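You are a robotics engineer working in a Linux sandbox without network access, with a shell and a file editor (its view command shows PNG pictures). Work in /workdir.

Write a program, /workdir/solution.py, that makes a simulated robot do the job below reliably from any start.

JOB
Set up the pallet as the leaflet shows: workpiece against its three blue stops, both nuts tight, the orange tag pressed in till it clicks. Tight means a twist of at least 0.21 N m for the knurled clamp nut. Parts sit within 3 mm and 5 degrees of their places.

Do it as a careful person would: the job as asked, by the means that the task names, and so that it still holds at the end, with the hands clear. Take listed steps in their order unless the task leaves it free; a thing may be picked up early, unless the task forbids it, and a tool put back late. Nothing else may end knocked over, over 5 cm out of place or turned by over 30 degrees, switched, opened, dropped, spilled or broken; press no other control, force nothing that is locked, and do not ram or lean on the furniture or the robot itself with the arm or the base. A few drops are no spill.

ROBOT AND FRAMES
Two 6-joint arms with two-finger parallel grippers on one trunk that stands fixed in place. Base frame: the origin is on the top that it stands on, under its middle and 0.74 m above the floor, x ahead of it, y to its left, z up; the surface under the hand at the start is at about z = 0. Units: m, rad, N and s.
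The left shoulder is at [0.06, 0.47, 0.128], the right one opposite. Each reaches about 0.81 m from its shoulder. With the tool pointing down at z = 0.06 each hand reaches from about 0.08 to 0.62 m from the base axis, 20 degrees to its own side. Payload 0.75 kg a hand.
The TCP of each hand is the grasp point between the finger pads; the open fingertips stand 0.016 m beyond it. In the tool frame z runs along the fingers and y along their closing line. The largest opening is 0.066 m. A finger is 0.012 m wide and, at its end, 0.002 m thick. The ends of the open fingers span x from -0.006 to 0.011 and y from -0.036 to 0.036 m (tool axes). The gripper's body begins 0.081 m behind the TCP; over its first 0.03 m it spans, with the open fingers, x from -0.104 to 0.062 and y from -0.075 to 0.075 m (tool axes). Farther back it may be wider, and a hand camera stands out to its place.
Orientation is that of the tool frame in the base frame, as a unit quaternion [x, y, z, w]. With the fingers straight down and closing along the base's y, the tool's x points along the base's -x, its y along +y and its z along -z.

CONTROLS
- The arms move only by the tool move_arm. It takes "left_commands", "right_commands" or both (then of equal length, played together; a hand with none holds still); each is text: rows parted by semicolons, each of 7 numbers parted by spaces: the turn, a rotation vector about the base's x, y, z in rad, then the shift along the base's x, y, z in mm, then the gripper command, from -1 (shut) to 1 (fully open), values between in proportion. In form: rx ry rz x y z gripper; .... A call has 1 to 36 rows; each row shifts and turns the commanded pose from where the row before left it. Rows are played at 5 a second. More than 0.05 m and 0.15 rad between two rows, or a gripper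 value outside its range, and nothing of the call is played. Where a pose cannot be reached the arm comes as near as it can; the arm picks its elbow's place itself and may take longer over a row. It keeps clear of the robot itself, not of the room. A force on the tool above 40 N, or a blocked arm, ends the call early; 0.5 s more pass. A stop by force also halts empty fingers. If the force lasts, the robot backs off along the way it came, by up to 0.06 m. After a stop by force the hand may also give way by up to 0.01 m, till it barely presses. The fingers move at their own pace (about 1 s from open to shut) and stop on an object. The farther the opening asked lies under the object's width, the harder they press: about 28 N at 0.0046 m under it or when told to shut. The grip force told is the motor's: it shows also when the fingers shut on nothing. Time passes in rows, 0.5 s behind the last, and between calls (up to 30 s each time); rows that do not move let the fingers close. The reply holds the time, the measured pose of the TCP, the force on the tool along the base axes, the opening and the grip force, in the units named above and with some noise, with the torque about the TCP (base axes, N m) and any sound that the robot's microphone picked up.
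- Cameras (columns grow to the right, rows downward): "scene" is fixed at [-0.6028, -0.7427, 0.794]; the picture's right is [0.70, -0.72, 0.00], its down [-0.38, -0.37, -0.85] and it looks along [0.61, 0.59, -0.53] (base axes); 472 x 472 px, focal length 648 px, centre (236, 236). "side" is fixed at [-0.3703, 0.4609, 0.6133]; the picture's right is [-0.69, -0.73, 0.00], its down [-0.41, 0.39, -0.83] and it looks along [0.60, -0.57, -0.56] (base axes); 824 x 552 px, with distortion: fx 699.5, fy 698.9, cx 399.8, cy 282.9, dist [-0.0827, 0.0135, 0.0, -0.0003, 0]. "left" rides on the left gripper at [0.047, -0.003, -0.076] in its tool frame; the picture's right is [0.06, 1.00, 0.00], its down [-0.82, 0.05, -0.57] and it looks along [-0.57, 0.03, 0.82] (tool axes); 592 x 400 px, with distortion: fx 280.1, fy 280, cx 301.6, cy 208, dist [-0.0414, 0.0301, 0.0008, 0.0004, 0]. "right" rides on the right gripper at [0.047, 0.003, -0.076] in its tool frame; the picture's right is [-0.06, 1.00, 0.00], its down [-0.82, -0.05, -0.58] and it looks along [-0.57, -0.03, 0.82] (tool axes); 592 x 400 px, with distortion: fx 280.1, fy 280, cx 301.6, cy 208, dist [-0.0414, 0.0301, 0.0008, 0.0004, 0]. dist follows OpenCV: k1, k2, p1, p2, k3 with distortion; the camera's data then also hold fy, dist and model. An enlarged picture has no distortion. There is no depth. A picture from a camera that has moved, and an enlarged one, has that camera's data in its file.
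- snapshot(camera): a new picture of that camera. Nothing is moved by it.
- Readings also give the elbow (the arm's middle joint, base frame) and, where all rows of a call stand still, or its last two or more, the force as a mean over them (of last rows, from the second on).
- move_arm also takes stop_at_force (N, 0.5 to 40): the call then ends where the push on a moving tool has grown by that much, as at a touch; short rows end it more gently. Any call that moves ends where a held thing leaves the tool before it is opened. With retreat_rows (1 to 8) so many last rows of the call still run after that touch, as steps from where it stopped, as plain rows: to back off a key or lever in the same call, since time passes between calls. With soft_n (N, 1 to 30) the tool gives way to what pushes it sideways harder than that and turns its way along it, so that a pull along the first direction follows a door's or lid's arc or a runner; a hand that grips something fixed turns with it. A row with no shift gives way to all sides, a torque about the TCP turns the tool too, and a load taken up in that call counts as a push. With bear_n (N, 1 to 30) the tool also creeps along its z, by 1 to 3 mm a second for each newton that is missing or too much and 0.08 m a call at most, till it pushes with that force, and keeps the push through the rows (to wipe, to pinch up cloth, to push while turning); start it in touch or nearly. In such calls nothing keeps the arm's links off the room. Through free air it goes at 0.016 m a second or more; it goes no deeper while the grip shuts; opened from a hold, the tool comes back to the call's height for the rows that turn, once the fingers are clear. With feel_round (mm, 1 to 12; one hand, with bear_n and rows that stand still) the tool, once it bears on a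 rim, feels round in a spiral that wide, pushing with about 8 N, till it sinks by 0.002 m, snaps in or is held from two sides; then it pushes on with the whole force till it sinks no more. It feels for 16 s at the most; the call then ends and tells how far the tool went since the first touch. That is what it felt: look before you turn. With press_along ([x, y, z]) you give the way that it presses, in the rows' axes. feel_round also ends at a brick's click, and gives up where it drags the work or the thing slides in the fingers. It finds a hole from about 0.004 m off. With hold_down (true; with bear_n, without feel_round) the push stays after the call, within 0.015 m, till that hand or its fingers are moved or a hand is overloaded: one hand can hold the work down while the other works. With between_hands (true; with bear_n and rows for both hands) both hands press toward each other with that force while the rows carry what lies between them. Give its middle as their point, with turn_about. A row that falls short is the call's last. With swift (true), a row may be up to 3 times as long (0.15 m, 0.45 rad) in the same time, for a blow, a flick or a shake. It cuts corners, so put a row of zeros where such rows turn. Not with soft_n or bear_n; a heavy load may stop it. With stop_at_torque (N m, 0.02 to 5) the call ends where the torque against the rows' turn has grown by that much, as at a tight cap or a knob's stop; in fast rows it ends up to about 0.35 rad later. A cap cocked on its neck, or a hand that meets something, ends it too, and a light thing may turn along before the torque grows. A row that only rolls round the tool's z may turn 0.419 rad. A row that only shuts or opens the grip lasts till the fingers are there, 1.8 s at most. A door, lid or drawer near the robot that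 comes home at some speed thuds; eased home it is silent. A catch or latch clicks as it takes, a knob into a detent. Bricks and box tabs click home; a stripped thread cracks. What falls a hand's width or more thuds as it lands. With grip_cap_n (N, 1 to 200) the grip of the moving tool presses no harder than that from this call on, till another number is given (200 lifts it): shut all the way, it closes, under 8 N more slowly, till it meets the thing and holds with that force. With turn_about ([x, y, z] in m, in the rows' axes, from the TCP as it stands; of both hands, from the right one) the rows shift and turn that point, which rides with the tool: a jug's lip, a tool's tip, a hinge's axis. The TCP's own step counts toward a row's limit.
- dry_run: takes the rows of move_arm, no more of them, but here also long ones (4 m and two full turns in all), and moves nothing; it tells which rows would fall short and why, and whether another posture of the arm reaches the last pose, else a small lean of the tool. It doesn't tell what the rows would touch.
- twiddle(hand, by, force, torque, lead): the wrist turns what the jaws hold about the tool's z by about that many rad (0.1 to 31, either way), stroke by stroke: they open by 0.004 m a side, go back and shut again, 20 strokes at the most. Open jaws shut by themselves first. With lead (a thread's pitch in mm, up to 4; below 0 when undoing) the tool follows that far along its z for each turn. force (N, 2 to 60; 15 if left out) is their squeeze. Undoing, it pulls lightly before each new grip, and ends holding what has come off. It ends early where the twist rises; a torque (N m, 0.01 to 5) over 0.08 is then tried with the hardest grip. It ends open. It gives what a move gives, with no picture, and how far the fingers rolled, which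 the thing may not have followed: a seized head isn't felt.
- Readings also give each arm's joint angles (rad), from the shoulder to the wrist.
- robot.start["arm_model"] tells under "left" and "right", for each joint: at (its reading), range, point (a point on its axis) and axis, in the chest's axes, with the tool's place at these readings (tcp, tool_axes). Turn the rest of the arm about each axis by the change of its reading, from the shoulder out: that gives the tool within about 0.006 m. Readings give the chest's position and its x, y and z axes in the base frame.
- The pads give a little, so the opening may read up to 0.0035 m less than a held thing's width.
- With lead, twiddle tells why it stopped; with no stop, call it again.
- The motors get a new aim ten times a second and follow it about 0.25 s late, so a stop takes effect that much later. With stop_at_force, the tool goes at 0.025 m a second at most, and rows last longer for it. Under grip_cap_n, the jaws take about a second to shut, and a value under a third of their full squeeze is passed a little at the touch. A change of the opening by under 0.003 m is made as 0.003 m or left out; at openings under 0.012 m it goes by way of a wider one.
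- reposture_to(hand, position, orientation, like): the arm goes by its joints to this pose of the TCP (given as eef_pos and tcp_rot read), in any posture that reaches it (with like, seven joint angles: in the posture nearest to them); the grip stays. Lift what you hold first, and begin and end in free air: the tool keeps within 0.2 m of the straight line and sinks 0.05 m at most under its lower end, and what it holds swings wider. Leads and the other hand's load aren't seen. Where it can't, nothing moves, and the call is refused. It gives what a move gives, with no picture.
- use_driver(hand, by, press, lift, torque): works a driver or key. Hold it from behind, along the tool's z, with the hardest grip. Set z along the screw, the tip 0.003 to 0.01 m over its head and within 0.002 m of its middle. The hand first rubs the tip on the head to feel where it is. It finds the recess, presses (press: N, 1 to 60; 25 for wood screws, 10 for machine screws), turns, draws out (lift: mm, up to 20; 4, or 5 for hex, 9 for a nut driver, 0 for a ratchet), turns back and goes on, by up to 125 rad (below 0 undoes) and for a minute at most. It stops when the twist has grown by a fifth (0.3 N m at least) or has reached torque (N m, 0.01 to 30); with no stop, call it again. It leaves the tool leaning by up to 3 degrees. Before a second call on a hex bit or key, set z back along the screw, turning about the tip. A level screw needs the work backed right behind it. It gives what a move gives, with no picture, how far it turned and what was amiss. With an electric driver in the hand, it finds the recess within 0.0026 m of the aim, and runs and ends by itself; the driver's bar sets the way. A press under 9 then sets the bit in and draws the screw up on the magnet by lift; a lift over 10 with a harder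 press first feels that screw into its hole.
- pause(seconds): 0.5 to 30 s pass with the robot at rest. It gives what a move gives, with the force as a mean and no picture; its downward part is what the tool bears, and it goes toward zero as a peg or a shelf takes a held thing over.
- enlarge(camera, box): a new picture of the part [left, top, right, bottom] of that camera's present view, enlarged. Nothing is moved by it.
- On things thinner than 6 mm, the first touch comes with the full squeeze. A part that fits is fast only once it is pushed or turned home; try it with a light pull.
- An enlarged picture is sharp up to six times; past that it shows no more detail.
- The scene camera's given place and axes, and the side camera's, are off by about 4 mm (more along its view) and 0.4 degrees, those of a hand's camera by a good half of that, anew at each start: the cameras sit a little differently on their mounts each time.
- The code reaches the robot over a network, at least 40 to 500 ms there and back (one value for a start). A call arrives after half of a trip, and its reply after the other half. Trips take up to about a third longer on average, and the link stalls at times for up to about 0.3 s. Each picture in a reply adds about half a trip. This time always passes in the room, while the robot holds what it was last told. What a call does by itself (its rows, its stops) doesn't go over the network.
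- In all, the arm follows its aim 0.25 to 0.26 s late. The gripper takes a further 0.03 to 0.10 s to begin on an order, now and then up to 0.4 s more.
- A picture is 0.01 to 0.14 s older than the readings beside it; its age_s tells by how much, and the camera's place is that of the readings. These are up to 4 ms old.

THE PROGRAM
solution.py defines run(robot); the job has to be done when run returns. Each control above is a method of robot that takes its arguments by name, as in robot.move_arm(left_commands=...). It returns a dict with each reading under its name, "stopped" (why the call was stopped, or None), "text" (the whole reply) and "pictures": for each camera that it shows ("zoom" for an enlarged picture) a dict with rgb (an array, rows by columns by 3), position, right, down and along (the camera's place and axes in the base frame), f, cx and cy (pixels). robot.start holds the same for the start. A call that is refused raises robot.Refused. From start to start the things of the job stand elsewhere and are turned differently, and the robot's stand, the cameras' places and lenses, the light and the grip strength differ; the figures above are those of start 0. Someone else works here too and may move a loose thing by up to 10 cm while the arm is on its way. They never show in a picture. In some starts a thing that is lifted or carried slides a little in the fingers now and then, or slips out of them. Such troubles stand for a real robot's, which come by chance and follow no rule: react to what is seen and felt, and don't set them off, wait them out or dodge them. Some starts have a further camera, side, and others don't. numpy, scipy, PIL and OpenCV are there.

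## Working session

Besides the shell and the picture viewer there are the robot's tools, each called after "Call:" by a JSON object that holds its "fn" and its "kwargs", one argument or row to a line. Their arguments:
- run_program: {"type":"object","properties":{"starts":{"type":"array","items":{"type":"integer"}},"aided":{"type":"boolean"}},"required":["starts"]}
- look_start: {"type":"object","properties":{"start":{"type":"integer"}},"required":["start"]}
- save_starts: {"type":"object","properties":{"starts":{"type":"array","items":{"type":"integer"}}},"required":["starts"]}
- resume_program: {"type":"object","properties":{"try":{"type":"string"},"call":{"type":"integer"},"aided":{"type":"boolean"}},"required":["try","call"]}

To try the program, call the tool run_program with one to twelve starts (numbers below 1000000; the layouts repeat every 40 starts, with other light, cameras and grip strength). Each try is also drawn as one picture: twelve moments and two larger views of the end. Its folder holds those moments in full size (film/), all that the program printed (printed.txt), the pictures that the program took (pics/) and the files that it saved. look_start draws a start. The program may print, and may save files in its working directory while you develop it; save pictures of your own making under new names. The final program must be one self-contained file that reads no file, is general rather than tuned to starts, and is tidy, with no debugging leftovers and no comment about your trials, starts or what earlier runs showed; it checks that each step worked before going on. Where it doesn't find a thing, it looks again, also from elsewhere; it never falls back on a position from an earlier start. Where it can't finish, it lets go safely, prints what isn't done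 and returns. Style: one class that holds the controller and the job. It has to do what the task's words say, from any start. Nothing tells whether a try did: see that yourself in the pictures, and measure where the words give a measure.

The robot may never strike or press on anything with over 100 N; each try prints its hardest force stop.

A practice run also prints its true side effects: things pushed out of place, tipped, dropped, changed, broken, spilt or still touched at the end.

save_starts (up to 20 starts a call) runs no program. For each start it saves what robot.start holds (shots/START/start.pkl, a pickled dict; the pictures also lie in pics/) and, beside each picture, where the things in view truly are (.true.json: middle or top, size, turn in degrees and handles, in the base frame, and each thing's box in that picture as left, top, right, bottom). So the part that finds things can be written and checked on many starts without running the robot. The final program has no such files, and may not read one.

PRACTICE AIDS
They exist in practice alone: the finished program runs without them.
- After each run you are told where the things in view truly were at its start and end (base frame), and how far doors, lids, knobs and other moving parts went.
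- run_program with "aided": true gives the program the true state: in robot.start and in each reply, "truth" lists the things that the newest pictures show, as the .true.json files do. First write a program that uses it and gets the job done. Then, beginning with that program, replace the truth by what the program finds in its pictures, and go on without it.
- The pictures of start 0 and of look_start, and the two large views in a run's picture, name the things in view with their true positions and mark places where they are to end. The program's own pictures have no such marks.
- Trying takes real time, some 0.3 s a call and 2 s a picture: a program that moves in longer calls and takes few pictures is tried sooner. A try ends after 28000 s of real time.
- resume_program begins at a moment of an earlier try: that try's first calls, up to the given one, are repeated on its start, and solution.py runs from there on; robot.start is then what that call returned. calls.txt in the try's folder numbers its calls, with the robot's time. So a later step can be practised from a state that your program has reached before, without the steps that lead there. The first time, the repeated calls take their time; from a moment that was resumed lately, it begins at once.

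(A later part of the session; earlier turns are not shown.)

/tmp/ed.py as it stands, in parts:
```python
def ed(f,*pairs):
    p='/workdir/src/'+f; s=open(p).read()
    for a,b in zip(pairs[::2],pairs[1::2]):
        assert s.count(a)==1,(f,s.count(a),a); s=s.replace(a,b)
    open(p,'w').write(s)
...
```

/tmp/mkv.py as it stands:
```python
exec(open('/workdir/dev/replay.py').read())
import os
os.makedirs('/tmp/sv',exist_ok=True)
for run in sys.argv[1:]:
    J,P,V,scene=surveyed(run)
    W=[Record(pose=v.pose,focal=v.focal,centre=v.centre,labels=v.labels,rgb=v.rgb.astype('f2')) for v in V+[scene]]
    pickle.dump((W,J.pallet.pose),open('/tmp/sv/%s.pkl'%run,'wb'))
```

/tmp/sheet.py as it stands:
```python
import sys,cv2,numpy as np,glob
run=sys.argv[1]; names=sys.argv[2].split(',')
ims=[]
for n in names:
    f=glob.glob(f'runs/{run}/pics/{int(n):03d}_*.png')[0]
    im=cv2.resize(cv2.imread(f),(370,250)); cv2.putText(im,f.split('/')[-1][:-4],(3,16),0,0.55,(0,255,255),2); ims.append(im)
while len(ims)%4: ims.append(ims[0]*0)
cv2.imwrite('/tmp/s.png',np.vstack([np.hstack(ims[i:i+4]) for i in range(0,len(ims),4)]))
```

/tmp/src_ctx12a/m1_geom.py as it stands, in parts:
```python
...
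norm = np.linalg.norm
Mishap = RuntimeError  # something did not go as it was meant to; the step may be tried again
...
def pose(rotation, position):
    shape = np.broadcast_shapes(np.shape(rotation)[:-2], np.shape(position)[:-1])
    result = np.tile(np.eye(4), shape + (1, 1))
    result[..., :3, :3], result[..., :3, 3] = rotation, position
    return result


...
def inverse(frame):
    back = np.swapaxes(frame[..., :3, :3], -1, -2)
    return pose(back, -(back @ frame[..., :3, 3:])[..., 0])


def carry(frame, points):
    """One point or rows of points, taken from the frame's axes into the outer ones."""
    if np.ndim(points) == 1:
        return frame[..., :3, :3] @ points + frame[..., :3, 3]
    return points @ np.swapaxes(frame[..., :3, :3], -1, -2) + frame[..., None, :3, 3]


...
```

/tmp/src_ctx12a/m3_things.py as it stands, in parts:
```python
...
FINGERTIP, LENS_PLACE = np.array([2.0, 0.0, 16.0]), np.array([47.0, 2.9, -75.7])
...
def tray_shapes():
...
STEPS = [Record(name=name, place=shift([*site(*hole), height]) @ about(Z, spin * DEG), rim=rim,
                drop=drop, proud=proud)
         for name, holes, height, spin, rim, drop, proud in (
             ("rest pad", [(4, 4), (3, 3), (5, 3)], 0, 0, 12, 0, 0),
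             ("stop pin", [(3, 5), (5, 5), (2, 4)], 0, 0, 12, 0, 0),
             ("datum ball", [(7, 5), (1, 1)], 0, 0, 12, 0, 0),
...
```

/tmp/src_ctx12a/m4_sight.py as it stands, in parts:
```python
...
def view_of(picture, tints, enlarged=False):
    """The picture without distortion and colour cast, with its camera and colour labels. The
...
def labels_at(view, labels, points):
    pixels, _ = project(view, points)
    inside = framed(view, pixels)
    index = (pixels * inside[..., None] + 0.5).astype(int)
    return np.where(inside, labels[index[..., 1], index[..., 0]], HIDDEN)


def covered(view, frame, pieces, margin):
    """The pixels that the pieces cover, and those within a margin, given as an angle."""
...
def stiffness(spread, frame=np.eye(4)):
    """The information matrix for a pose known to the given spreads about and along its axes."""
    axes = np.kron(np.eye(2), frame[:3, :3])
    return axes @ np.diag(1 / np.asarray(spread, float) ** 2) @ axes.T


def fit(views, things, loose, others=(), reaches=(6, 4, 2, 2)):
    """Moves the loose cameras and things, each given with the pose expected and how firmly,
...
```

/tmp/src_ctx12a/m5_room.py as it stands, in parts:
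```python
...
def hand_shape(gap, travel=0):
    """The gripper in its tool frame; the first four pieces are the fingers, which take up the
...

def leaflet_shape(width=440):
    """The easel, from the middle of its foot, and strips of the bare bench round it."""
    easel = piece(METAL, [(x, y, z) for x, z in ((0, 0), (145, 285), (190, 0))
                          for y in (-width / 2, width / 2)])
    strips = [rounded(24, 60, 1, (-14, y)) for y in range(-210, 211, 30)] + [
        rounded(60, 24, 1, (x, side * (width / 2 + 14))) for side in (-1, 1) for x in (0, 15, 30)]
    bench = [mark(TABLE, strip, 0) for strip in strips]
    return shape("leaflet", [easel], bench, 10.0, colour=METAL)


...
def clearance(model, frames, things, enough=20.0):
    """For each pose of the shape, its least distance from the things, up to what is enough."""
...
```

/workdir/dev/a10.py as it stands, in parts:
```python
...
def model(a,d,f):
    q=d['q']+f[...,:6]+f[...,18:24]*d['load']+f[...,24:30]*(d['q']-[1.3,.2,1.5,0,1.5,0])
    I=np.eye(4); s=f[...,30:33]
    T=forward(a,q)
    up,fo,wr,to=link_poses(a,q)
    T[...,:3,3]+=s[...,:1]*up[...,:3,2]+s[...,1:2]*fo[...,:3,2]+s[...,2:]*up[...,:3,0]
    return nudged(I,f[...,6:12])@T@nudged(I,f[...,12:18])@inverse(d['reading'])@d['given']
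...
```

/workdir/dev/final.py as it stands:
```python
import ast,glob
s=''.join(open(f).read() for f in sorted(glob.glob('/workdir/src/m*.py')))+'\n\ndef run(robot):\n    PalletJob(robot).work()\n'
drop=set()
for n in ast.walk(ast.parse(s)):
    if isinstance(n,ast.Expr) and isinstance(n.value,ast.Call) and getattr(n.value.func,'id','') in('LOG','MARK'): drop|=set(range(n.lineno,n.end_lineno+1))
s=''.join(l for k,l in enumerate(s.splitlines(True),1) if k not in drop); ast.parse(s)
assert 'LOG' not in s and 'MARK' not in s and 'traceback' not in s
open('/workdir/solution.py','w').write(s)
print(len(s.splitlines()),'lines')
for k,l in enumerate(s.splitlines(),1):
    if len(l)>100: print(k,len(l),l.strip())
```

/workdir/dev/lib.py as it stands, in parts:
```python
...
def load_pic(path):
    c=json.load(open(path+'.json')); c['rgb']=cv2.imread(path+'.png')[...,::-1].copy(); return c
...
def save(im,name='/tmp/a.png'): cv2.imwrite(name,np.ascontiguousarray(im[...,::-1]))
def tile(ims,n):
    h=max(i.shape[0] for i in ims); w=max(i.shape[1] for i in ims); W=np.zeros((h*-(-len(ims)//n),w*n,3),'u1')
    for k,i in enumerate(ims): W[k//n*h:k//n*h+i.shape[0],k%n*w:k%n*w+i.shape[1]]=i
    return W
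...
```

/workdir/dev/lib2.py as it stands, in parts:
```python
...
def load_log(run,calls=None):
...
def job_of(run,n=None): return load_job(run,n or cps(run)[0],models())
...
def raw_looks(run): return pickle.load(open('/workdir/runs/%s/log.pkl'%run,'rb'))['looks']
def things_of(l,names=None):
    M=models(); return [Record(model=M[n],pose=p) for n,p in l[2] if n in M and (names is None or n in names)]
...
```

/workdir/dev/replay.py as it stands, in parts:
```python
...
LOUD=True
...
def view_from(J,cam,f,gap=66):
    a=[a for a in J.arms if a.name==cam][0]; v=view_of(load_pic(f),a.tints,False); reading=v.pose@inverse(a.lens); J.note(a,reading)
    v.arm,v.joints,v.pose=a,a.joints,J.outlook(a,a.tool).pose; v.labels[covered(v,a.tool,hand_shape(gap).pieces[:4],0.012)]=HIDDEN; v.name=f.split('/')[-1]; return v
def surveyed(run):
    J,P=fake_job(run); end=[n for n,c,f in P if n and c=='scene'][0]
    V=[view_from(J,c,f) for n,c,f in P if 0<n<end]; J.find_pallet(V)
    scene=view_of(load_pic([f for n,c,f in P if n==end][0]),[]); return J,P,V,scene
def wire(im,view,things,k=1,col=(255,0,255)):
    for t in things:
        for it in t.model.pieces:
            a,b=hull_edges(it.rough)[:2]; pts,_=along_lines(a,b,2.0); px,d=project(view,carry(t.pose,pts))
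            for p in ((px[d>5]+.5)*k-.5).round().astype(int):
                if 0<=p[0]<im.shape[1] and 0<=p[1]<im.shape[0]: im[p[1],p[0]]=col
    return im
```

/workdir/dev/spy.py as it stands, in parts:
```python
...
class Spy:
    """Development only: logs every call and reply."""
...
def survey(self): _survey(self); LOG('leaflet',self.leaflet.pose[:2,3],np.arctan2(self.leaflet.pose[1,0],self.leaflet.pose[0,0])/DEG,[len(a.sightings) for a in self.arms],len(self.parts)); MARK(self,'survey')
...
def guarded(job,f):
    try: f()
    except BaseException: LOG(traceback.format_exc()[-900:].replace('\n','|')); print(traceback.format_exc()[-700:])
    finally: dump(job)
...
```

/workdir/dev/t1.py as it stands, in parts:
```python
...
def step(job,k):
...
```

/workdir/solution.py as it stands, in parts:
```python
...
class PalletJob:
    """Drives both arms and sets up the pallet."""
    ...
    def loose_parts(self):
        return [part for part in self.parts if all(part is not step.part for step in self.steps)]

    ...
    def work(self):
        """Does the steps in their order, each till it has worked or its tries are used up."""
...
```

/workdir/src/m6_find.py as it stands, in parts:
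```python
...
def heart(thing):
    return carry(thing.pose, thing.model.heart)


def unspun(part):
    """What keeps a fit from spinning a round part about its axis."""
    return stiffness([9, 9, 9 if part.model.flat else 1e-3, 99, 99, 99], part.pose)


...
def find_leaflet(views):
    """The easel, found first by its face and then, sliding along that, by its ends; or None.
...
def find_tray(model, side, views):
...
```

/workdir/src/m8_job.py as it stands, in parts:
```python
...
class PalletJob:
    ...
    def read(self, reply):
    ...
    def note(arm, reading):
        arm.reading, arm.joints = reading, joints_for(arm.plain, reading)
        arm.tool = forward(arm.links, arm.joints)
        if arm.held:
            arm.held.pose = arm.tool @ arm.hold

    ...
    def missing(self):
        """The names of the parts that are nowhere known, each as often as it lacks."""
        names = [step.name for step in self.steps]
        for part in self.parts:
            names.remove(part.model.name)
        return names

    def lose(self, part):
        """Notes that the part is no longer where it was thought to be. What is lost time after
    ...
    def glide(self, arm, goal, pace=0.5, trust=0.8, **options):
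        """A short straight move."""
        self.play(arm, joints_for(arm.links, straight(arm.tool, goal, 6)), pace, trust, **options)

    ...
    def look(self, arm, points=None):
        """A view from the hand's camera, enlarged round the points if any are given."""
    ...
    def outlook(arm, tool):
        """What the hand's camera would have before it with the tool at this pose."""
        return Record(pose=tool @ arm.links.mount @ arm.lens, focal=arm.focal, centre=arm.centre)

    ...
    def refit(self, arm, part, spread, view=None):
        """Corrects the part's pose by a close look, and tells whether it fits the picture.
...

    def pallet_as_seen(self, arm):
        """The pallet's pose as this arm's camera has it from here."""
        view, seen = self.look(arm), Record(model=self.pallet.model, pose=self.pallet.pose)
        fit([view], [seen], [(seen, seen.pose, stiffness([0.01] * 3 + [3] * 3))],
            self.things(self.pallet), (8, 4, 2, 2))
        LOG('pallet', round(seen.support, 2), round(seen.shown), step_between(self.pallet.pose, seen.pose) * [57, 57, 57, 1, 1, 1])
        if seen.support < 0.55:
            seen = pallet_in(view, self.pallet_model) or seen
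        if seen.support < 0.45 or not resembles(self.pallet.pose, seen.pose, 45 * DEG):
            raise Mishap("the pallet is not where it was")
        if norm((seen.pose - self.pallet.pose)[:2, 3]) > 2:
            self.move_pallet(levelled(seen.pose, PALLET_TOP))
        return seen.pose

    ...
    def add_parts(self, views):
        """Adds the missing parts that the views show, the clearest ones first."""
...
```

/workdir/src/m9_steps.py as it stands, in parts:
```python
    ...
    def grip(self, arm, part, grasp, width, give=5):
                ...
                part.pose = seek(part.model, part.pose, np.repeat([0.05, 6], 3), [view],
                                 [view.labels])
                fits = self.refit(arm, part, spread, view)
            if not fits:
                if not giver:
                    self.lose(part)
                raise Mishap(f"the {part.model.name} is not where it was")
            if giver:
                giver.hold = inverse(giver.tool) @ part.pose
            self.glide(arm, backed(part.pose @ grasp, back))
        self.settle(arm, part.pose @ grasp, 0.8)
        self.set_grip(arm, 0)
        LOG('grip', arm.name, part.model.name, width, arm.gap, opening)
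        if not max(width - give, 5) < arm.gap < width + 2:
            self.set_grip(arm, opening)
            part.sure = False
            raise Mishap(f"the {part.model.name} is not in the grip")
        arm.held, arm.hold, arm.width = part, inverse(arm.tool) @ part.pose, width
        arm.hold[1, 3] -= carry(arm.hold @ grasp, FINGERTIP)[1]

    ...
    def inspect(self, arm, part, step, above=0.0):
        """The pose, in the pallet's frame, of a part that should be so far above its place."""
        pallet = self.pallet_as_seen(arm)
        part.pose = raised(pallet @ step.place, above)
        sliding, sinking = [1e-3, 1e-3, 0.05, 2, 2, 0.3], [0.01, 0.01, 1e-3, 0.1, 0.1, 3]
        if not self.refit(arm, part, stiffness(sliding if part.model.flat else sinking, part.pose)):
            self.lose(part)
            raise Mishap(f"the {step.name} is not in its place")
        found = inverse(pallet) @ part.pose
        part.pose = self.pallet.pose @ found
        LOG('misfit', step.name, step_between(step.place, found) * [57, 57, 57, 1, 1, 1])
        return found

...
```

View /tmp/s.png

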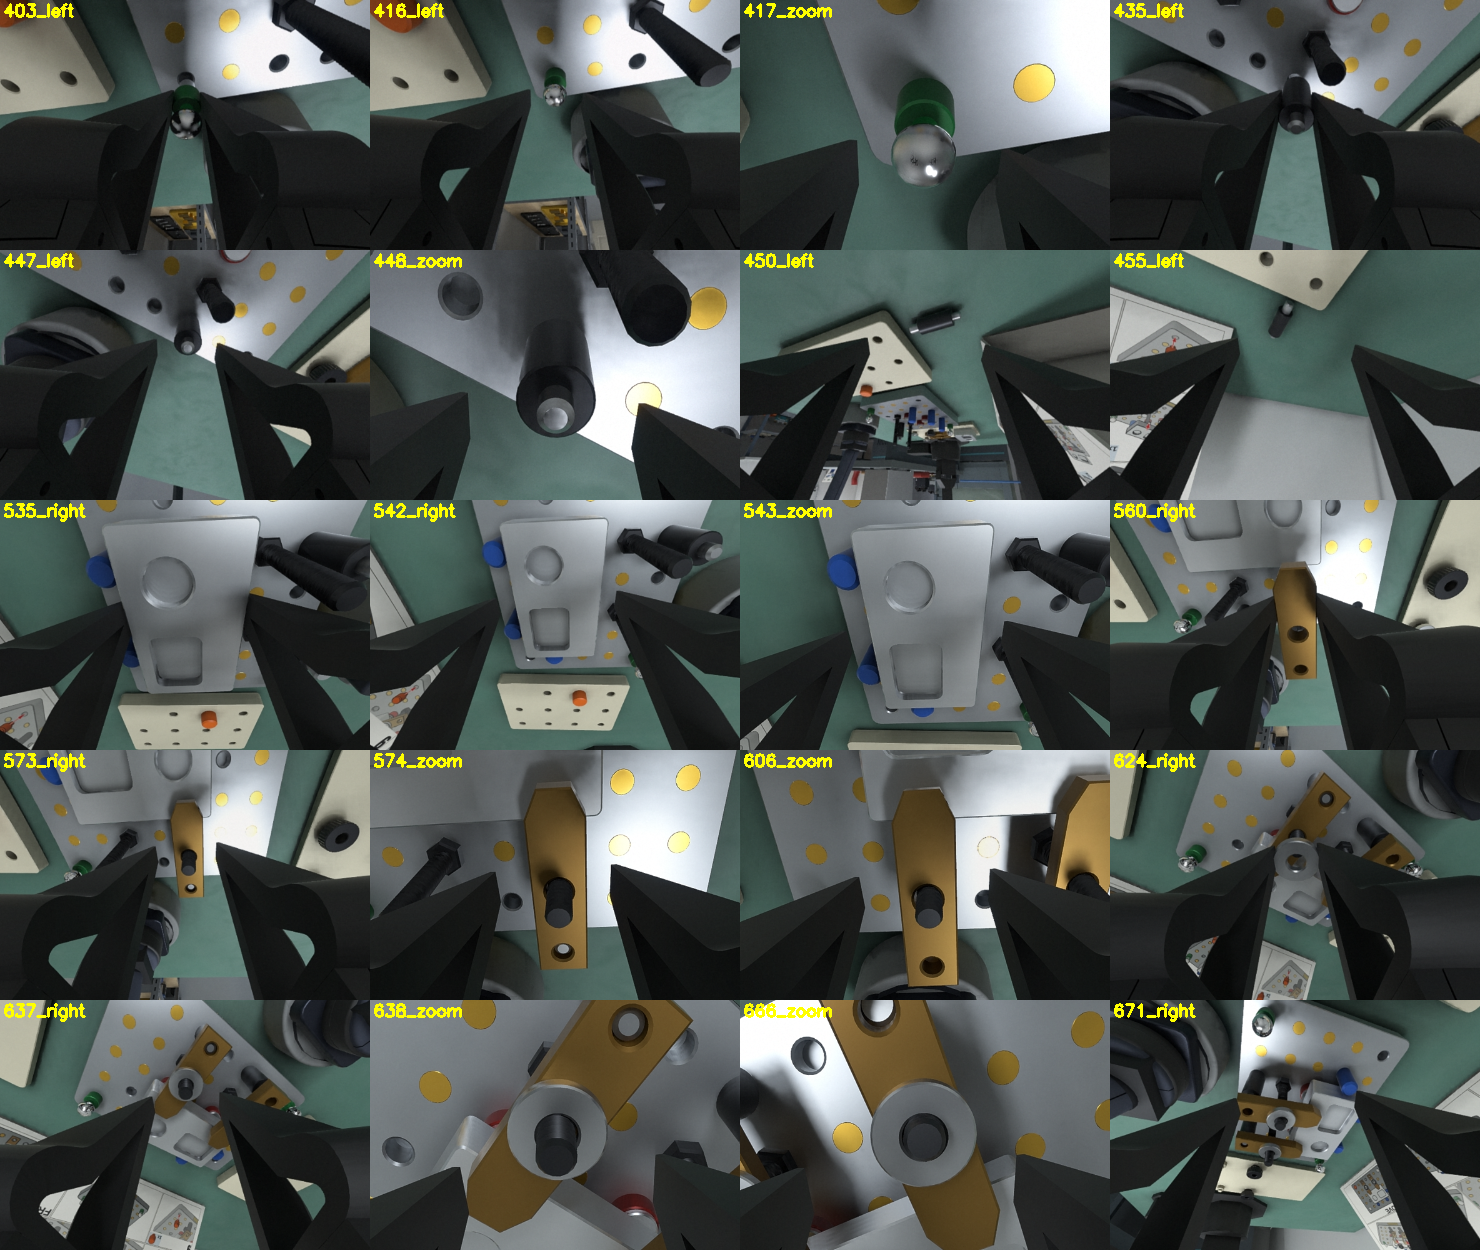

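```bash
cd /workdir && rm -f /tmp/s.png; python3 /tmp/sheet.py 052_start148 452,457,461,463,470,472,476,478,485,487,489,491,501,506,420,422
```

```text
(no output)
```

View /tmp/s.png

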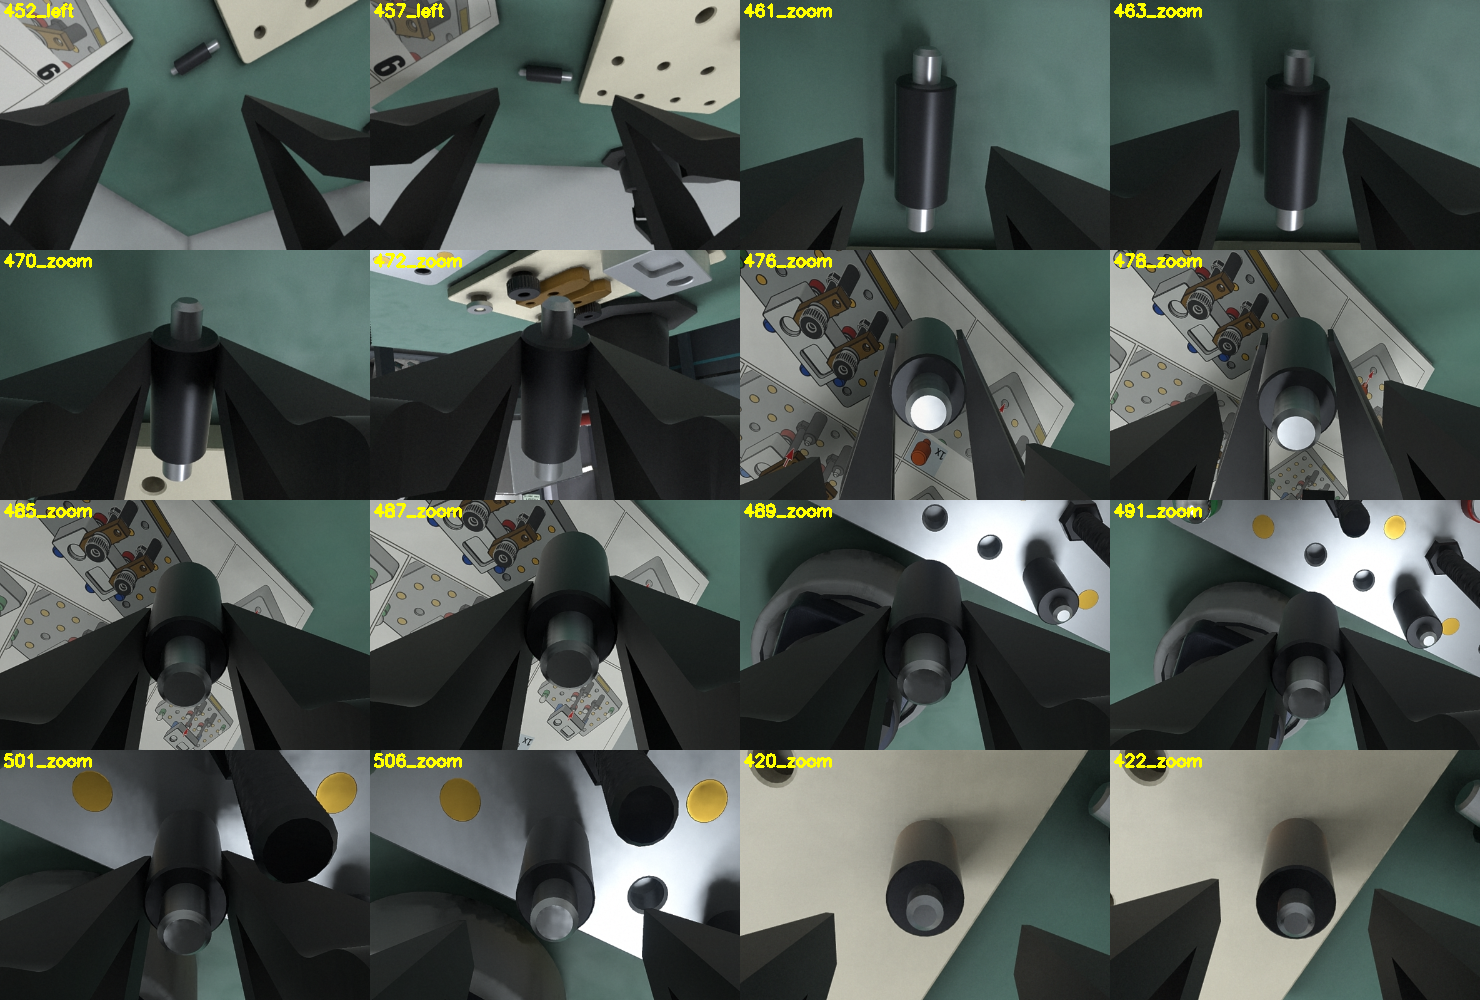

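```bash
cd /workdir && cat > /tmp/e.py <<'E'
exec(open('dev/ed.py').read())
ed('m8_job.py',
"""    def pallet_as_seen(self, arm):
""","""    def check_ends(self, arm, part, spread, view):
        \"\"\"The two ends of a heel post look alike from afar. Once it is fitted to a close view,
        it is tried end for end as well, and left so if that fits clearly better.\"\"\"
        if part.model.name == "heel post":
            seen, support, part.pose = part.pose, part.support, part.pose @ part.model.reverse
            if self.refit(arm, part, spread, view) and part.support > support + 0.05:
                part.sure = True
                raise Mishap("the heel post is the other way round")
            part.pose = seen

    def pallet_as_seen(self, arm):
""")
E
python3 /tmp/e.py
cat > /tmp/a.py <<'E'
exec(open('/workdir/dev/replay.py').read()); LOUD=False
def zoom_from(J,cam,f,gap):
    a=[a for a in J.arms if a.name==cam][0]; v=view_of(load_pic(f),a.tints,True); reading=v.pose@inverse(a.lens); J.note(a,reading)
    v.arm,v.joints,v.pose=a,a.joints,J.outlook(a,a.tool).pose; v.labels[covered(v,a.tool,hand_shape(gap).pieces[:4],0.012)]=HIDDEN; a.gap=gap; return a,v
J,P,V,scene=surveyed('052_start148'); F={n:f for n,c,f in P}
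J.leaflet=find_leaflet(V+[scene]); J.trays=[find_tray(m,k,V) for m,k in zip(tray_shapes(),(1,-1))]; J.add_parts(V)
post=[p for p in J.parts if p.model.name=='heel post' and abs(p.pose[2,2])<.5][0]; print('survey',heart(post),post.pose[:3,2])
J.parts=[p for p in J.parts if p is not post]; J.add_parts([view_from(J,'left',F[n]) for n in (450,452,455,457)]); post=J.parts[-1]; print('closely',heart(post),post.pose[:3,2])
J.parts=[post]
def both(a,v,part,spread):
    out=[]; p0=part.pose
    for k in range(2):
        part.pose=p0@(part.model.reverse if k else np.eye(4)); J.refit(a,part,spread,v); s=part.support; seen=part.pose; part.pose=seen@part.model.reverse; J.refit(a,part,spread,v); out.append((round(s,2),round(part.support,2)))
    part.pose=p0; return out
for n in (461,463):
    a,v=zoom_from(J,'left',F[n],34); print(n,both(a,v,post,stiffness([1e-3,1e-3,.1,3,3,.3])+unspun(post)))
for n,cam,st in ((448,'left',8),(506,'right',9)):
    a,w=None,view_from(J,cam,F[n-1],34); a=w.arm; seen=Record(model=J.pallet.model,pose=J.pallet.pose); fit([w],[seen],[(seen,seen.pose,stiffness([0.01]*3+[3]*3))],[],(8,4,2,2))
    a,v=zoom_from(J,cam,F[n],34); post.pose=seen.pose@STEPS[st].place; print(n,both(a,v,post,stiffness([0.01,0.01,1e-3,0.1,0.1,3],post.pose)))
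E
python3 /tmp/a.py
cat > /tmp/b.py <<'E'
exec(open('/workdir/dev/lib2.py').read())
def LOG(*a): pass
for run in sys.argv[1:]:
    R=raw_looks(run); J=job_of(run); out=[]; want={}
    F={int(f.split('/')[-1].split('_')[0]):f for f in glob.glob('/workdir/runs/%s/pics/*.png'%run)}
    tr=open('/workdir/runs/%s/trace.txt'%run).read().split('\n')
    for i,l in enumerate(tr):
        if ' refit heel post' in l:
            rest=[x for x in tr[i+1:i+4] if ' refit heel' not in x]
            kind='I' if rest and 'misfit heel' in rest[0] and 'misfit' in tr[i+1] else 'G' if rest and ' grip ' in rest[0] else None
            if kind: want[int(l.split()[0])]=kind
    for l in load_log(run,set(want))['looks']:
        if l[0] not in want: continue
        v=l[1]; T=things_of(l); a=[a for a in J.arms if a.name==v.arm][0]
        part=min([t for t in T if t.model.name=='heel post'],key=lambda t:norm(heart(t)-carry(l[3],FINGERTIP)))
        if heart(part)[2]>70: continue
        J.surroundings=lambda arm,p:[t for t in T if t is not p]
        spread=stiffness([1e-3,1e-3,.1,3,3,.3])+unspun(part) if want[l[0]]=='G' else stiffness([0.01,0.01,1e-3,0.1,0.1,3],part.pose)
        J.refit(a,part,spread,v); s=part.support; part.pose=part.pose@part.model.reverse; J.refit(a,part,spread,v)
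        out.append('%s%s %.2f/%.2f'%(want[l[0]],'l' if abs(part.pose[2,2])<.5 else '',s,part.support))
    print(run,' '.join(out),flush=True)
E
ls -d runs/047_* runs/038_* | sed 's/runs.//' | OMP_NUM_THREADS=1 OPENBLAS_NUM_THREADS=1 timeout 400 xargs -P 2 -n 6 python3 /tmp/b.py
```

```text
survey [309.13 201.62   8.7 ] [ 1.   -0.06 -0.  ]
closely [309.76 201.56   9.  ] [ 1.   -0.06  0.  ]
461 [(np.float64(0.86), np.float64(0.75)), (np.float64(0.75), np.float64(0.85))]
463 [(np.float64(0.93), np.float64(0.79)), (np.float64(0.79), np.float64(0.93))]
448 [(np.float64(0.77), np.float64(0.58)), (np.float64(0.59), np.float64(0.77))]
506 [(np.float64(0.51), np.float64(0.74)), (np.float64(0.73), np.float64(0.54))]
038_start67 G 0.90/0.73 G 0.87/0.71 I 0.84/0.65 G 0.87/0.71 G 0.94/0.76 I 0.87/0.74
038_start74 G 0.89/0.71 G 0.85/0.66 I 0.76/0.58 G 0.91/0.72 G 0.93/0.73 G 0.93/0.75 G 0.93/0.74 I 0.72/0.55
038_start75 G 0.92/0.73 G 0.92/0.75 I 0.74/0.58 G 0.94/0.76 G 0.96/0.75 I 0.82/0.74
038_start68 G 0.88/0.72 G 0.89/0.73 I 0.76/0.60 Gl 0.83/0.76 Gl 0.84/0.77 I 0.86/0.72
038_start76 
038_start69 G 0.88/0.74 G 0.91/0.72 G 0.91/0.77 G 0.95/0.72 I 0.79/0.61 G 0.94/0.76 G 0.91/0.75 I 0.86/0.76
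038_start77 G 0.90/0.72 G 0.91/0.74 I 0.84/0.67 G 0.79/0.61 G 0.78/0.58 I 0.77/0.61
038_start70 G 0.94/0.74 G 0.90/0.72 G 0.84/0.68 G 0.79/0.61 I 0.84/0.68 G 0.76/0.57 G 0.82/0.66 I 0.82/0.63
038_start78 G 0.80/0.65 G 0.85/0.67 I 0.73/0.60 G 0.90/0.75 G 0.87/0.70 I 0.83/0.73
038_start71 G 0.94/0.76 G 0.91/0.74 I 0.79/0.62 G 0.85/0.67 G 0.79/0.63 G 0.71/0.53 G 0.75/0.53 I 0.84/0.71
038_start79 G 0.92/0.75 G 0.89/0.75 I 0.77/0.57 G 0.74/0.57 G 0.71/0.59 I 0.80/0.64
038_start73 G 0.88/0.72 G 0.92/0.73 I 0.87/0.65 G 0.69/0.54 G 0.71/0.57 I 0.85/0.69
047_start40 G 1.00/0.80 G 0.97/0.80 I 0.99/0.81 G 0.87/0.75 G 0.87/0.76 I 0.89/0.67
047_start46 G 0.88/0.71 G 0.89/0.70 I 0.84/0.65 G 0.92/0.76 G 0.89/0.75 I 0.78/0.67
047_start41 G 0.83/0.65 G 0.85/0.64 I 0.80/0.62 Gl 0.71/0.57 Gl 0.74/0.65 I 0.73/0.53
047_start47 G 0.91/0.72 G 0.94/0.74 I 0.80/0.61 G 0.93/0.77 G 0.92/0.73 I 0.83/0.74
047_start42 G 0.89/0.71 G 0.92/0.75 I 0.80/0.60 Gl 0.86/0.77 Gl 0.80/0.77 I 0.93/0.76
047_start48 G 0.92/0.73 G 0.90/0.71 I 0.80/0.63 G 0.85/0.68 G 0.91/0.71 I 0.79/0.62
047_start43 G 0.79/0.62 G 0.76/0.56 I 0.82/0.63 G 0.93/0.74 G 0.93/0.75 I 0.82/0.73
047_start49 G 0.92/0.78 G 0.90/0.75 I 0.97/0.83 G 0.86/0.74 G 0.87/0.73 I 0.77/0.74
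047_start44 G 0.85/0.65 G 0.89/0.71 I 0.76/0.56 G 0.67/0.51 G 0.74/0.59 I 0.88/0.72
047_start50 G 0.87/0.69 G 0.91/0.72 I 0.81/0.63 G 0.93/0.74 G 0.97/0.77 I 0.89/0.76
047_start45 G 0.95/0.79 G 0.93/0.76 I 0.76/0.56 Gl 0.77/0.80 Gl 0.84/0.77 I 0.86/0.72
047_start51 G 0.98/0.79 G 0.97/0.77 I 0.82/0.61 G 0.74/0.56 G 0.77/0.54 I 0.87/0.73
```

```bash
cd /workdir && cat > /tmp/e.py <<'E'
exec(open('dev/ed.py').read())
ed('m9_steps.py',
"""                giver.hold = inverse(giver.tool) @ part.pose
            self.glide(""","""                giver.hold = inverse(giver.tool) @ part.pose
            else:
                self.check_ends(arm, part, spread, view)
            self.glide(""",
"""        if not self.refit(arm, part, stiffness(sliding if part.model.flat else sinking, part.pose)):
            self.lose(part)
            raise Mishap(f"the {step.name} is not in its place")
""","""        spread = stiffness(sliding if part.model.flat else sinking, part.pose)
        view = self.look(arm, carry(part.pose, part.model.points))
        if not self.refit(arm, part, spread, view):
            self.lose(part)
            raise Mishap(f"the {step.name} is not in its place")
        self.check_ends(arm, part, spread, view)
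""")
E
python3 /tmp/e.py; grep -n "self.refit(" src/*.py; ls runs/052_start145/pics/*.png | sed 's/.*\///;s/.png//' | sort -n | awk -F_ '$1>140 && $1<480' | tr '\n' ' '
cat > /tmp/a.py <<'E'
exec(open('/workdir/dev/replay.py').read()); LOUD=False
J,P,V,scene=surveyed('052_start145')
J.leaflet=find_leaflet(V+[scene]); print(J.leaflet.pose[:2,3]); J.trays=[find_tray(m,k,V) for m,k in zip(tray_shapes(),(1,-1))]; J.add_parts(V)
print(J.missing(),[(heart(p),p.pose[:3,2],round(p.support,2),round(p.agreement,2)) for p in J.parts if p.model.name=='stop pin'])
E
python3 /tmp/a.py
```

```text
src/m8_job.py:308:            if self.refit(arm, part, spread, view) and part.support > support + 0.05:
src/m9_steps.py:187:            fits = self.refit(arm, part, spread, view)
src/m9_steps.py:191:                fits = self.refit(arm, part, spread, view)
src/m9_steps.py:215:        return self.refit(arm, part, spread, view) * part.support, inverse(arm.tool) @ part.pose
src/m9_steps.py:386:        if not self.refit(arm, part, spread, view):
141_zoom 142_left 144_left 150_left 160_zoom 163_left 164_zoom 168_zoom 170_zoom 176_zoom 178_zoom 179_left 181_left 183_left 190_zoom 193_left 194_zoom 198_zoom 200_zoom 206_zoom 209_zoom 210_left 212_left 216_left 223_zoom 226_left 227_zoom 229_left 231_left 234_left 236_left 238_left 240_left 243_left 245_left 247_left 249_left 251_left 254_left 256_left 258_left 260_left 262_left 265_left 267_left 269_left 271_left 273_left 275_left 278_left 280_left 282_left 284_left 287_left 289_left 291_left 293_left 295_left 297_left 299_left 302_left 304_left 306_left 308_left 310_left 312_left 314_left 316_left 319_left 321_left 323_left 325_left 327_left 329_left 331_left 333_left 336_left 338_left 340_left 342_left 344_left 346_left 348_left 350_left 352_left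 355_left 357_left 359_left 361_left 363_left 365_left 369_right 371_right 373_right 375_right 377_right 379_right 381_right 383_right 385_right 387_right 390_right 392_right 394_right 396_right 398_right 402_left 405_left 407_left 409_left 411_left 413_left 415_left 417_left 419_left 421_left 424_left 426_left 428_left 430_left 432_left 434_left 436_left 438_left 440_left 443_left 445_left 447_left 449_left 452_zoom 454_zoom 458_zoom 461_zoom 464_zoom 466_zoom 472_zoom 474_zoom 475_right 477_right 479_right [319.93  25.54]
[] [(array([226.3,  94.2,  28. ]), array([-0., -0.,  1.]), np.float64(0.86), np.float64(0.74)), (array([198.58, 125.63,  37.  ]), array([ 0., -0.,  1.]), np.float64(0.95), np.float64(0.49)), (array([313.5 , 236.92,   7.78]), array([ 1.  , -0.05,  0.  ]), np.float64(0.71), np.float64(0.76))]
```

```bash
cd /workdir && cat > /tmp/a.py <<'E'
exec(open('/workdir/dev/replay.py').read()); LOUD=False
J,P,V,scene=surveyed('052_start145'); F={n:f for n,c,f in P}
J.leaflet=find_leaflet(V+[scene]); print(J.leaflet.pose[:2,3],J.leaflet.pose[:2,0]); J.trays=[find_tray(m,k,V) for m,k in zip(tray_shapes(),(1,-1))]; J.add_parts(V)
pin=[p for p in J.parts if p.model.name=='stop pin' and abs(p.pose[2,2])<.5][0]; base=[p for p in J.parts if p is not pin]; ims=[]
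print('clear',clearance(pin.model,pin.pose,[J.leaflet]))
_ex=examine
def examine(model,g,*a):
    p=_ex(model,g,*a); print('   ex',g[0,:3,3],heart(p),p.pose[:3,2],round(p.support,2),round(p.agreement,2),round(p.merit,2)); return p
L=[n for n,c,f in P if c=='left' and 229<=n<=314]
for grp in (L[:4],L[4:10],L[10:14],L[14:20],[443,445,447,449]):
    W=[view_from(J,'left',F[n]) for n in grp]; J.parts=list(base); print(grp); J.add_parts(W); print(J.missing())
    if len(ims)<8: ims+=[wire(np.clip(v.rgb,0,255).astype('u1').copy(),v,[J.leaflet,pin]) for v in W[:4]]
save(tile([cv2.resize(i,None,fx=.62,fy=.62,interpolation=cv2.INTER_AREA) for i in ims],4))
E
rm -f /tmp/a.png; python3 /tmp/a.py
```

```text
[319.93  25.54] [1.   0.02]
clear [-6.75]
[229, 231, 234, 236]
   ex [313.94 249.42   3.78] [318.41 236.09   5.29] [ 0. -0.  1.] 0.18 0.49 0.0
   ex [303.45 248.45   3.94] [310.78 236.01   3.7 ] [0. 0. 1.] 0.14 0.56 0.0
   ex [306.05 247.39  -4.71] [312.42 237.57   8.4 ] [ 0. -0.  1.] 0.13 0.51 0.0
   ex [303.89 257.76  -3.47] [312.9  237.76   0.29] [ 0. -0.  1.] 0.15 0.49 0.0
   ex [318.79 244.45  15.71] [312.92 238.46   6.59] [-0. -0.  1.] 0.16 0.54 0.0
   ex [313.94 249.42   3.78] [318.41 236.09   5.29] [ 0. -0.  1.] 0.18 0.49 0.0
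   ex [303.45 248.45   3.94] [310.78 236.01   3.7 ] [0. 0. 1.] 0.14 0.56 0.0
   ex [306.05 247.39  -4.71] [312.42 237.57   8.4 ] [ 0. -0.  1.] 0.13 0.51 0.0
   ex [303.89 257.76  -3.47] [312.9  237.76   0.29] [ 0. -0.  1.] 0.15 0.49 0.0
   ex [318.79 244.45  15.71] [312.92 238.46   6.59] [-0. -0.  1.] 0.16 0.54 0.0
['stop pin']
[238, 240, 243, 245, 247, 249]
   ex [310.41 251.5    1.3 ] [315.86 234.73   3.6 ] [ 0. -0.  1.] 0.2 0.32 0.0
   ex [302.3  246.57   2.38] [314.67 234.41   4.37] [ 0. -0.  1.] 0.18 0.37 0.0
   ex [312.78 243.59  -1.49] [313.83 237.17   7.63] [ 1.   -0.03  0.  ] 0.71 0.89 1.66
[]
[251, 254, 256, 258]
   ex [312.01 249.45   4.91] [317.13 234.25   7.04] [ 0. -0.  1.] 0.19 0.52 0.0
   ex [303.4  251.36  -0.97] [312.83 234.58   5.93] [0. 0. 1.] 0.13 0.52 0.0
   ex [309.87 246.17  -4.7 ] [317.29 234.38   6.95] [ 0. -0.  1.] 0.21 0.53 0.0
   ex [301.53 246.74  12.33] [311.54 234.97   3.56] [ 0. -0.  1.] 0.16 0.57 0.0
   ex [316.4  258.2   -2.74] [315.47 234.09   5.17] [0. 0. 1.] 0.14 0.57 0.0
   ex [311.62 249.39  24.06] [312.66 239.45   5.33] [ 0. -0.  1.] 0.21 0.58 0.0
   ex [312.01 249.45   4.91] [317.13 234.25   7.04] [ 0. -0.  1.] 0.19 0.52 0.0
   ex [303.4  251.36  -0.97] [312.83 234.58   5.93] [0. 0. 1.] 0.13 0.52 0.0
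   ex [309.87 246.17  -4.7 ] [317.29 234.38   6.95] [ 0. -0.  1.] 0.21 0.53 0.0
   ex [301.53 246.74  12.33] [311.54 234.97   3.56] [ 0. -0.  1.] 0.16 0.57 0.0
   ex [316.4  258.2   -2.74] [315.47 234.09   5.17] [0. 0. 1.] 0.14 0.57 0.0
   ex [311.62 249.39  24.06] [312.66 239.45   5.33] [ 0. -0.  1.] 0.21 0.58 0.0
['stop pin']
[260, 262, 265, 267, 269, 271]
   ex [305.74 249.53   2.37] [313.55 237.13   7.33] [ 1.   -0.03 -0.  ] 0.7 0.89 1.64
[]
[443, 445, 447, 449]
   ex [305.5  249.72   3.44] [313.87 236.78  14.65] [0. 0. 1.] 0.22 0.55 0.0
   ex [314.22 250.36   0.43] [310.52 236.84  14.99] [-0.  0.  1.] 0.18 0.51 0.0
   ex [319.9  245.4   11.92] [316.98 240.22  10.1 ] [-0. -0.  1.] 0.3 0.51 0.0
   ex [299.28 256.93  -6.99] [317.03 240.16  10.31] [-0. -0.  1.] 0.28 0.51 0.0
   ex [302.58 250.09  22.17] [313.33 237.42   7.33] [-0.99  0.04  0.16] 0.7 0.74 1.44
[]
```

View /tmp/a.png

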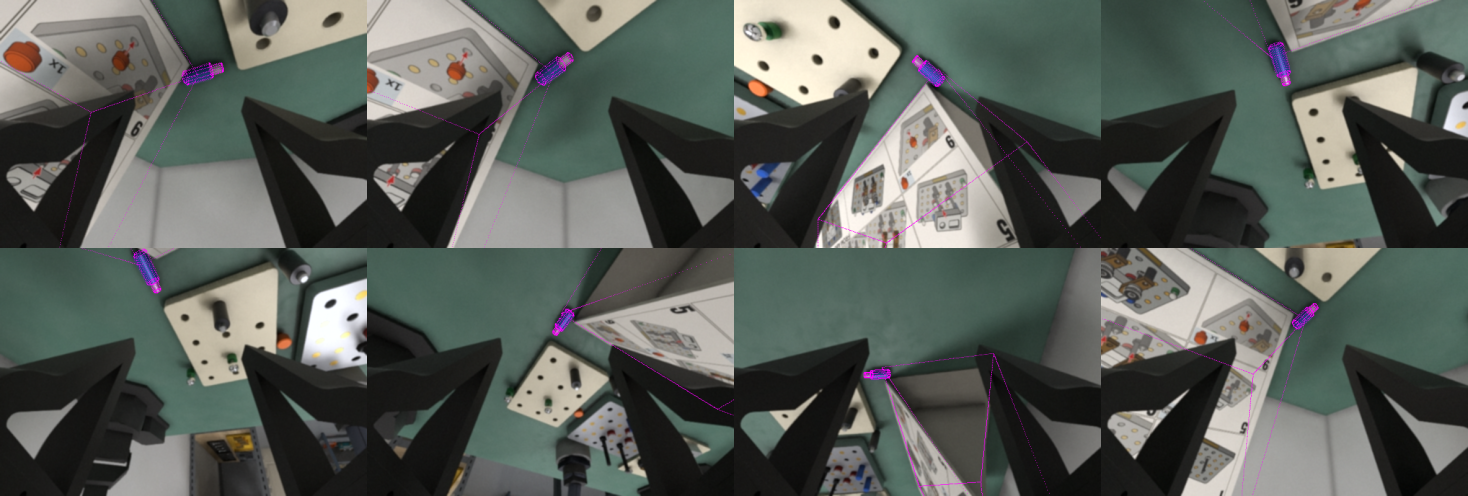

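```bash
cd /workdir && python3 /tmp/mkv.py 052_start145 052_start148 && cat > /tmp/a.py <<'E'
exec(open('/workdir/dev/replay.py').read())
def load(run):
    W,p=pickle.load(open('/tmp/sv/%s.pkl'%run,'rb'))
    for v in W: v.rgb=v.rgb.astype('f4')
    return W
def ends(L,V):
    # along the face, 25 mm up: where at least a third of the views see the bench
    ys=np.arange(-300,301,1.); P=carry(L.pose,np.c_[ys*0+16,ys,ys*0+12]); F=np.array([labels_at(v,v.labels,P) for v in V[:-1]])
    seen=(F!=HIDDEN).sum(0); off=ys[((F==TABLE).sum(0)>.25*seen)&(seen>0)]
    return int(max(off[off<-100],default=-999)),int(min(off[off>100],default=999))
_ls=leaflet_shape; MS={w:_ls(w) for w in (416,426,440)}
for run in sys.argv[1:]:
    V=load(run); out=[]
    for w in MS:
        leaflet_shape=lambda: MS[w]
        L=find_leaflet(V); out.append('%d %d'%ends(L,V))
    print(run.split('start')[1],' | '.join(out),flush=True)
E
ls /tmp/sv | sed 's/.pkl//' | OMP_NUM_THREADS=1 OPENBLAS_NUM_THREADS=1 timeout 560 xargs -P 2 -n 19 python3 /tmp/a.py | paste - -
```

```text
52 -223 207 | -217 213 | -224 206	111 -216 214 | -219 211 | -205 227
112 -222 206 | -220 209 | -224 204	53 -217 213 | -218 212 | -228 202
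54 -216 214 | -222 209 | -226 204	113 -218 211 | -221 208 | -226 203
55 -215 215 | -219 210 | -226 203	114 -223 203 | -217 209 | -225 203
56 -220 214 | -218 216 | -203 225	115 -222 205 | -216 210 | -224 203
57 -217 212 | -215 215 | -205 223	116 -215 213 | -211 217 | -204 225
58 -224 206 | -220 210 | -226 204	117 -222 214 | -224 212 | -224 212
59 -213 216 | -211 219 | -204 225	118 -218 213 | -217 213 | -224 206
60 -217 218 | -220 215 | -231 205	119 -217 215 | -221 210 | -221 213
61 -216 216 | -213 218 | -206 225	120 -218 215 | -220 212 | -222 212
62 -216 213 | -215 215 | -203 228	121 -216 213 | -219 209 | -226 203
63 -220 210 | -220 210 | -227 203	123 -220 217 | -222 215 | -229 208
104 -217 212 | -214 215 | -229 200	125 -211 216 | -216 212 | -201 225
105 -217 218 | -221 214 | -230 205	127 -218 214 | -219 213 | -206 226
106 -222 212 | -225 209 | -232 201	128 -217 214 | -223 214 | -226 207
107 -215 213 | -213 215 | -203 226	129 -225 203 | -218 210 | -225 203
108 -217 213 | -220 209 | -228 202	131 -218 218 | -221 215 | -214 222
109 -220 214 | -223 212 | -231 204	145 -216 215 | -221 209 | -228 204
110 -209 222 | -204 227 | -205 226	148 -217 212 | -218 211 | -229 201
```

```bash
cd /workdir && cat > /tmp/e.py <<'E'
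exec(open('dev/ed.py').read())
ed('m5_room.py',"def leaflet_shape(width=440):","def leaflet_shape(width=426):")
E
python3 /tmp/e.py; cat > dev/t_flip.py <<'E'
def run(robot):
    global CAP
    CAP=620
    job=PalletJob(Spy(robot)); st=Record(n=0,blind=False)
    closely,ends=job.look_closely,job.check_ends
    def look_closely(centre,doubted):
        closely(centre,doubted)
        for p in job.loose_parts():
            if p.model.name=='heel post' and abs(p.pose[2,2])<.5 and not st.n and norm(heart(p)-centre)<40:
                st.n=1; p.pose=p.pose@p.model.reverse; LOG('FLIPPED',st.blind); print('flipped; blind',st.blind)
    def check_ends(arm,part,spread,view):
        if st.blind and sys._getframe(1).f_code.co_name=='grip': return
        if part.model.name=='heel post' and st.n: st.blind=False
        ends(arm,part,spread,view)
    job.look_closely,job.check_ends=look_closely,check_ends
    def go():
        job.survey()
        lying=[p for p in job.parts if p.model.name=='heel post' and abs(p.pose[2,2])<.5]
        st.blind=heart(lying[0])[1]<215
        job.steps=[s for s in job.steps]
        for s in job.steps: s.done=s.name!='heel post'
        job.work()
    guarded(job,go)
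E
dev/mk.sh dev/spy.py dev/t_flip.py; tail -3 solution.py
```

```text
        for s in job.steps: s.done=s.name!='heel post'
        job.work()
    guarded(job,go)
```

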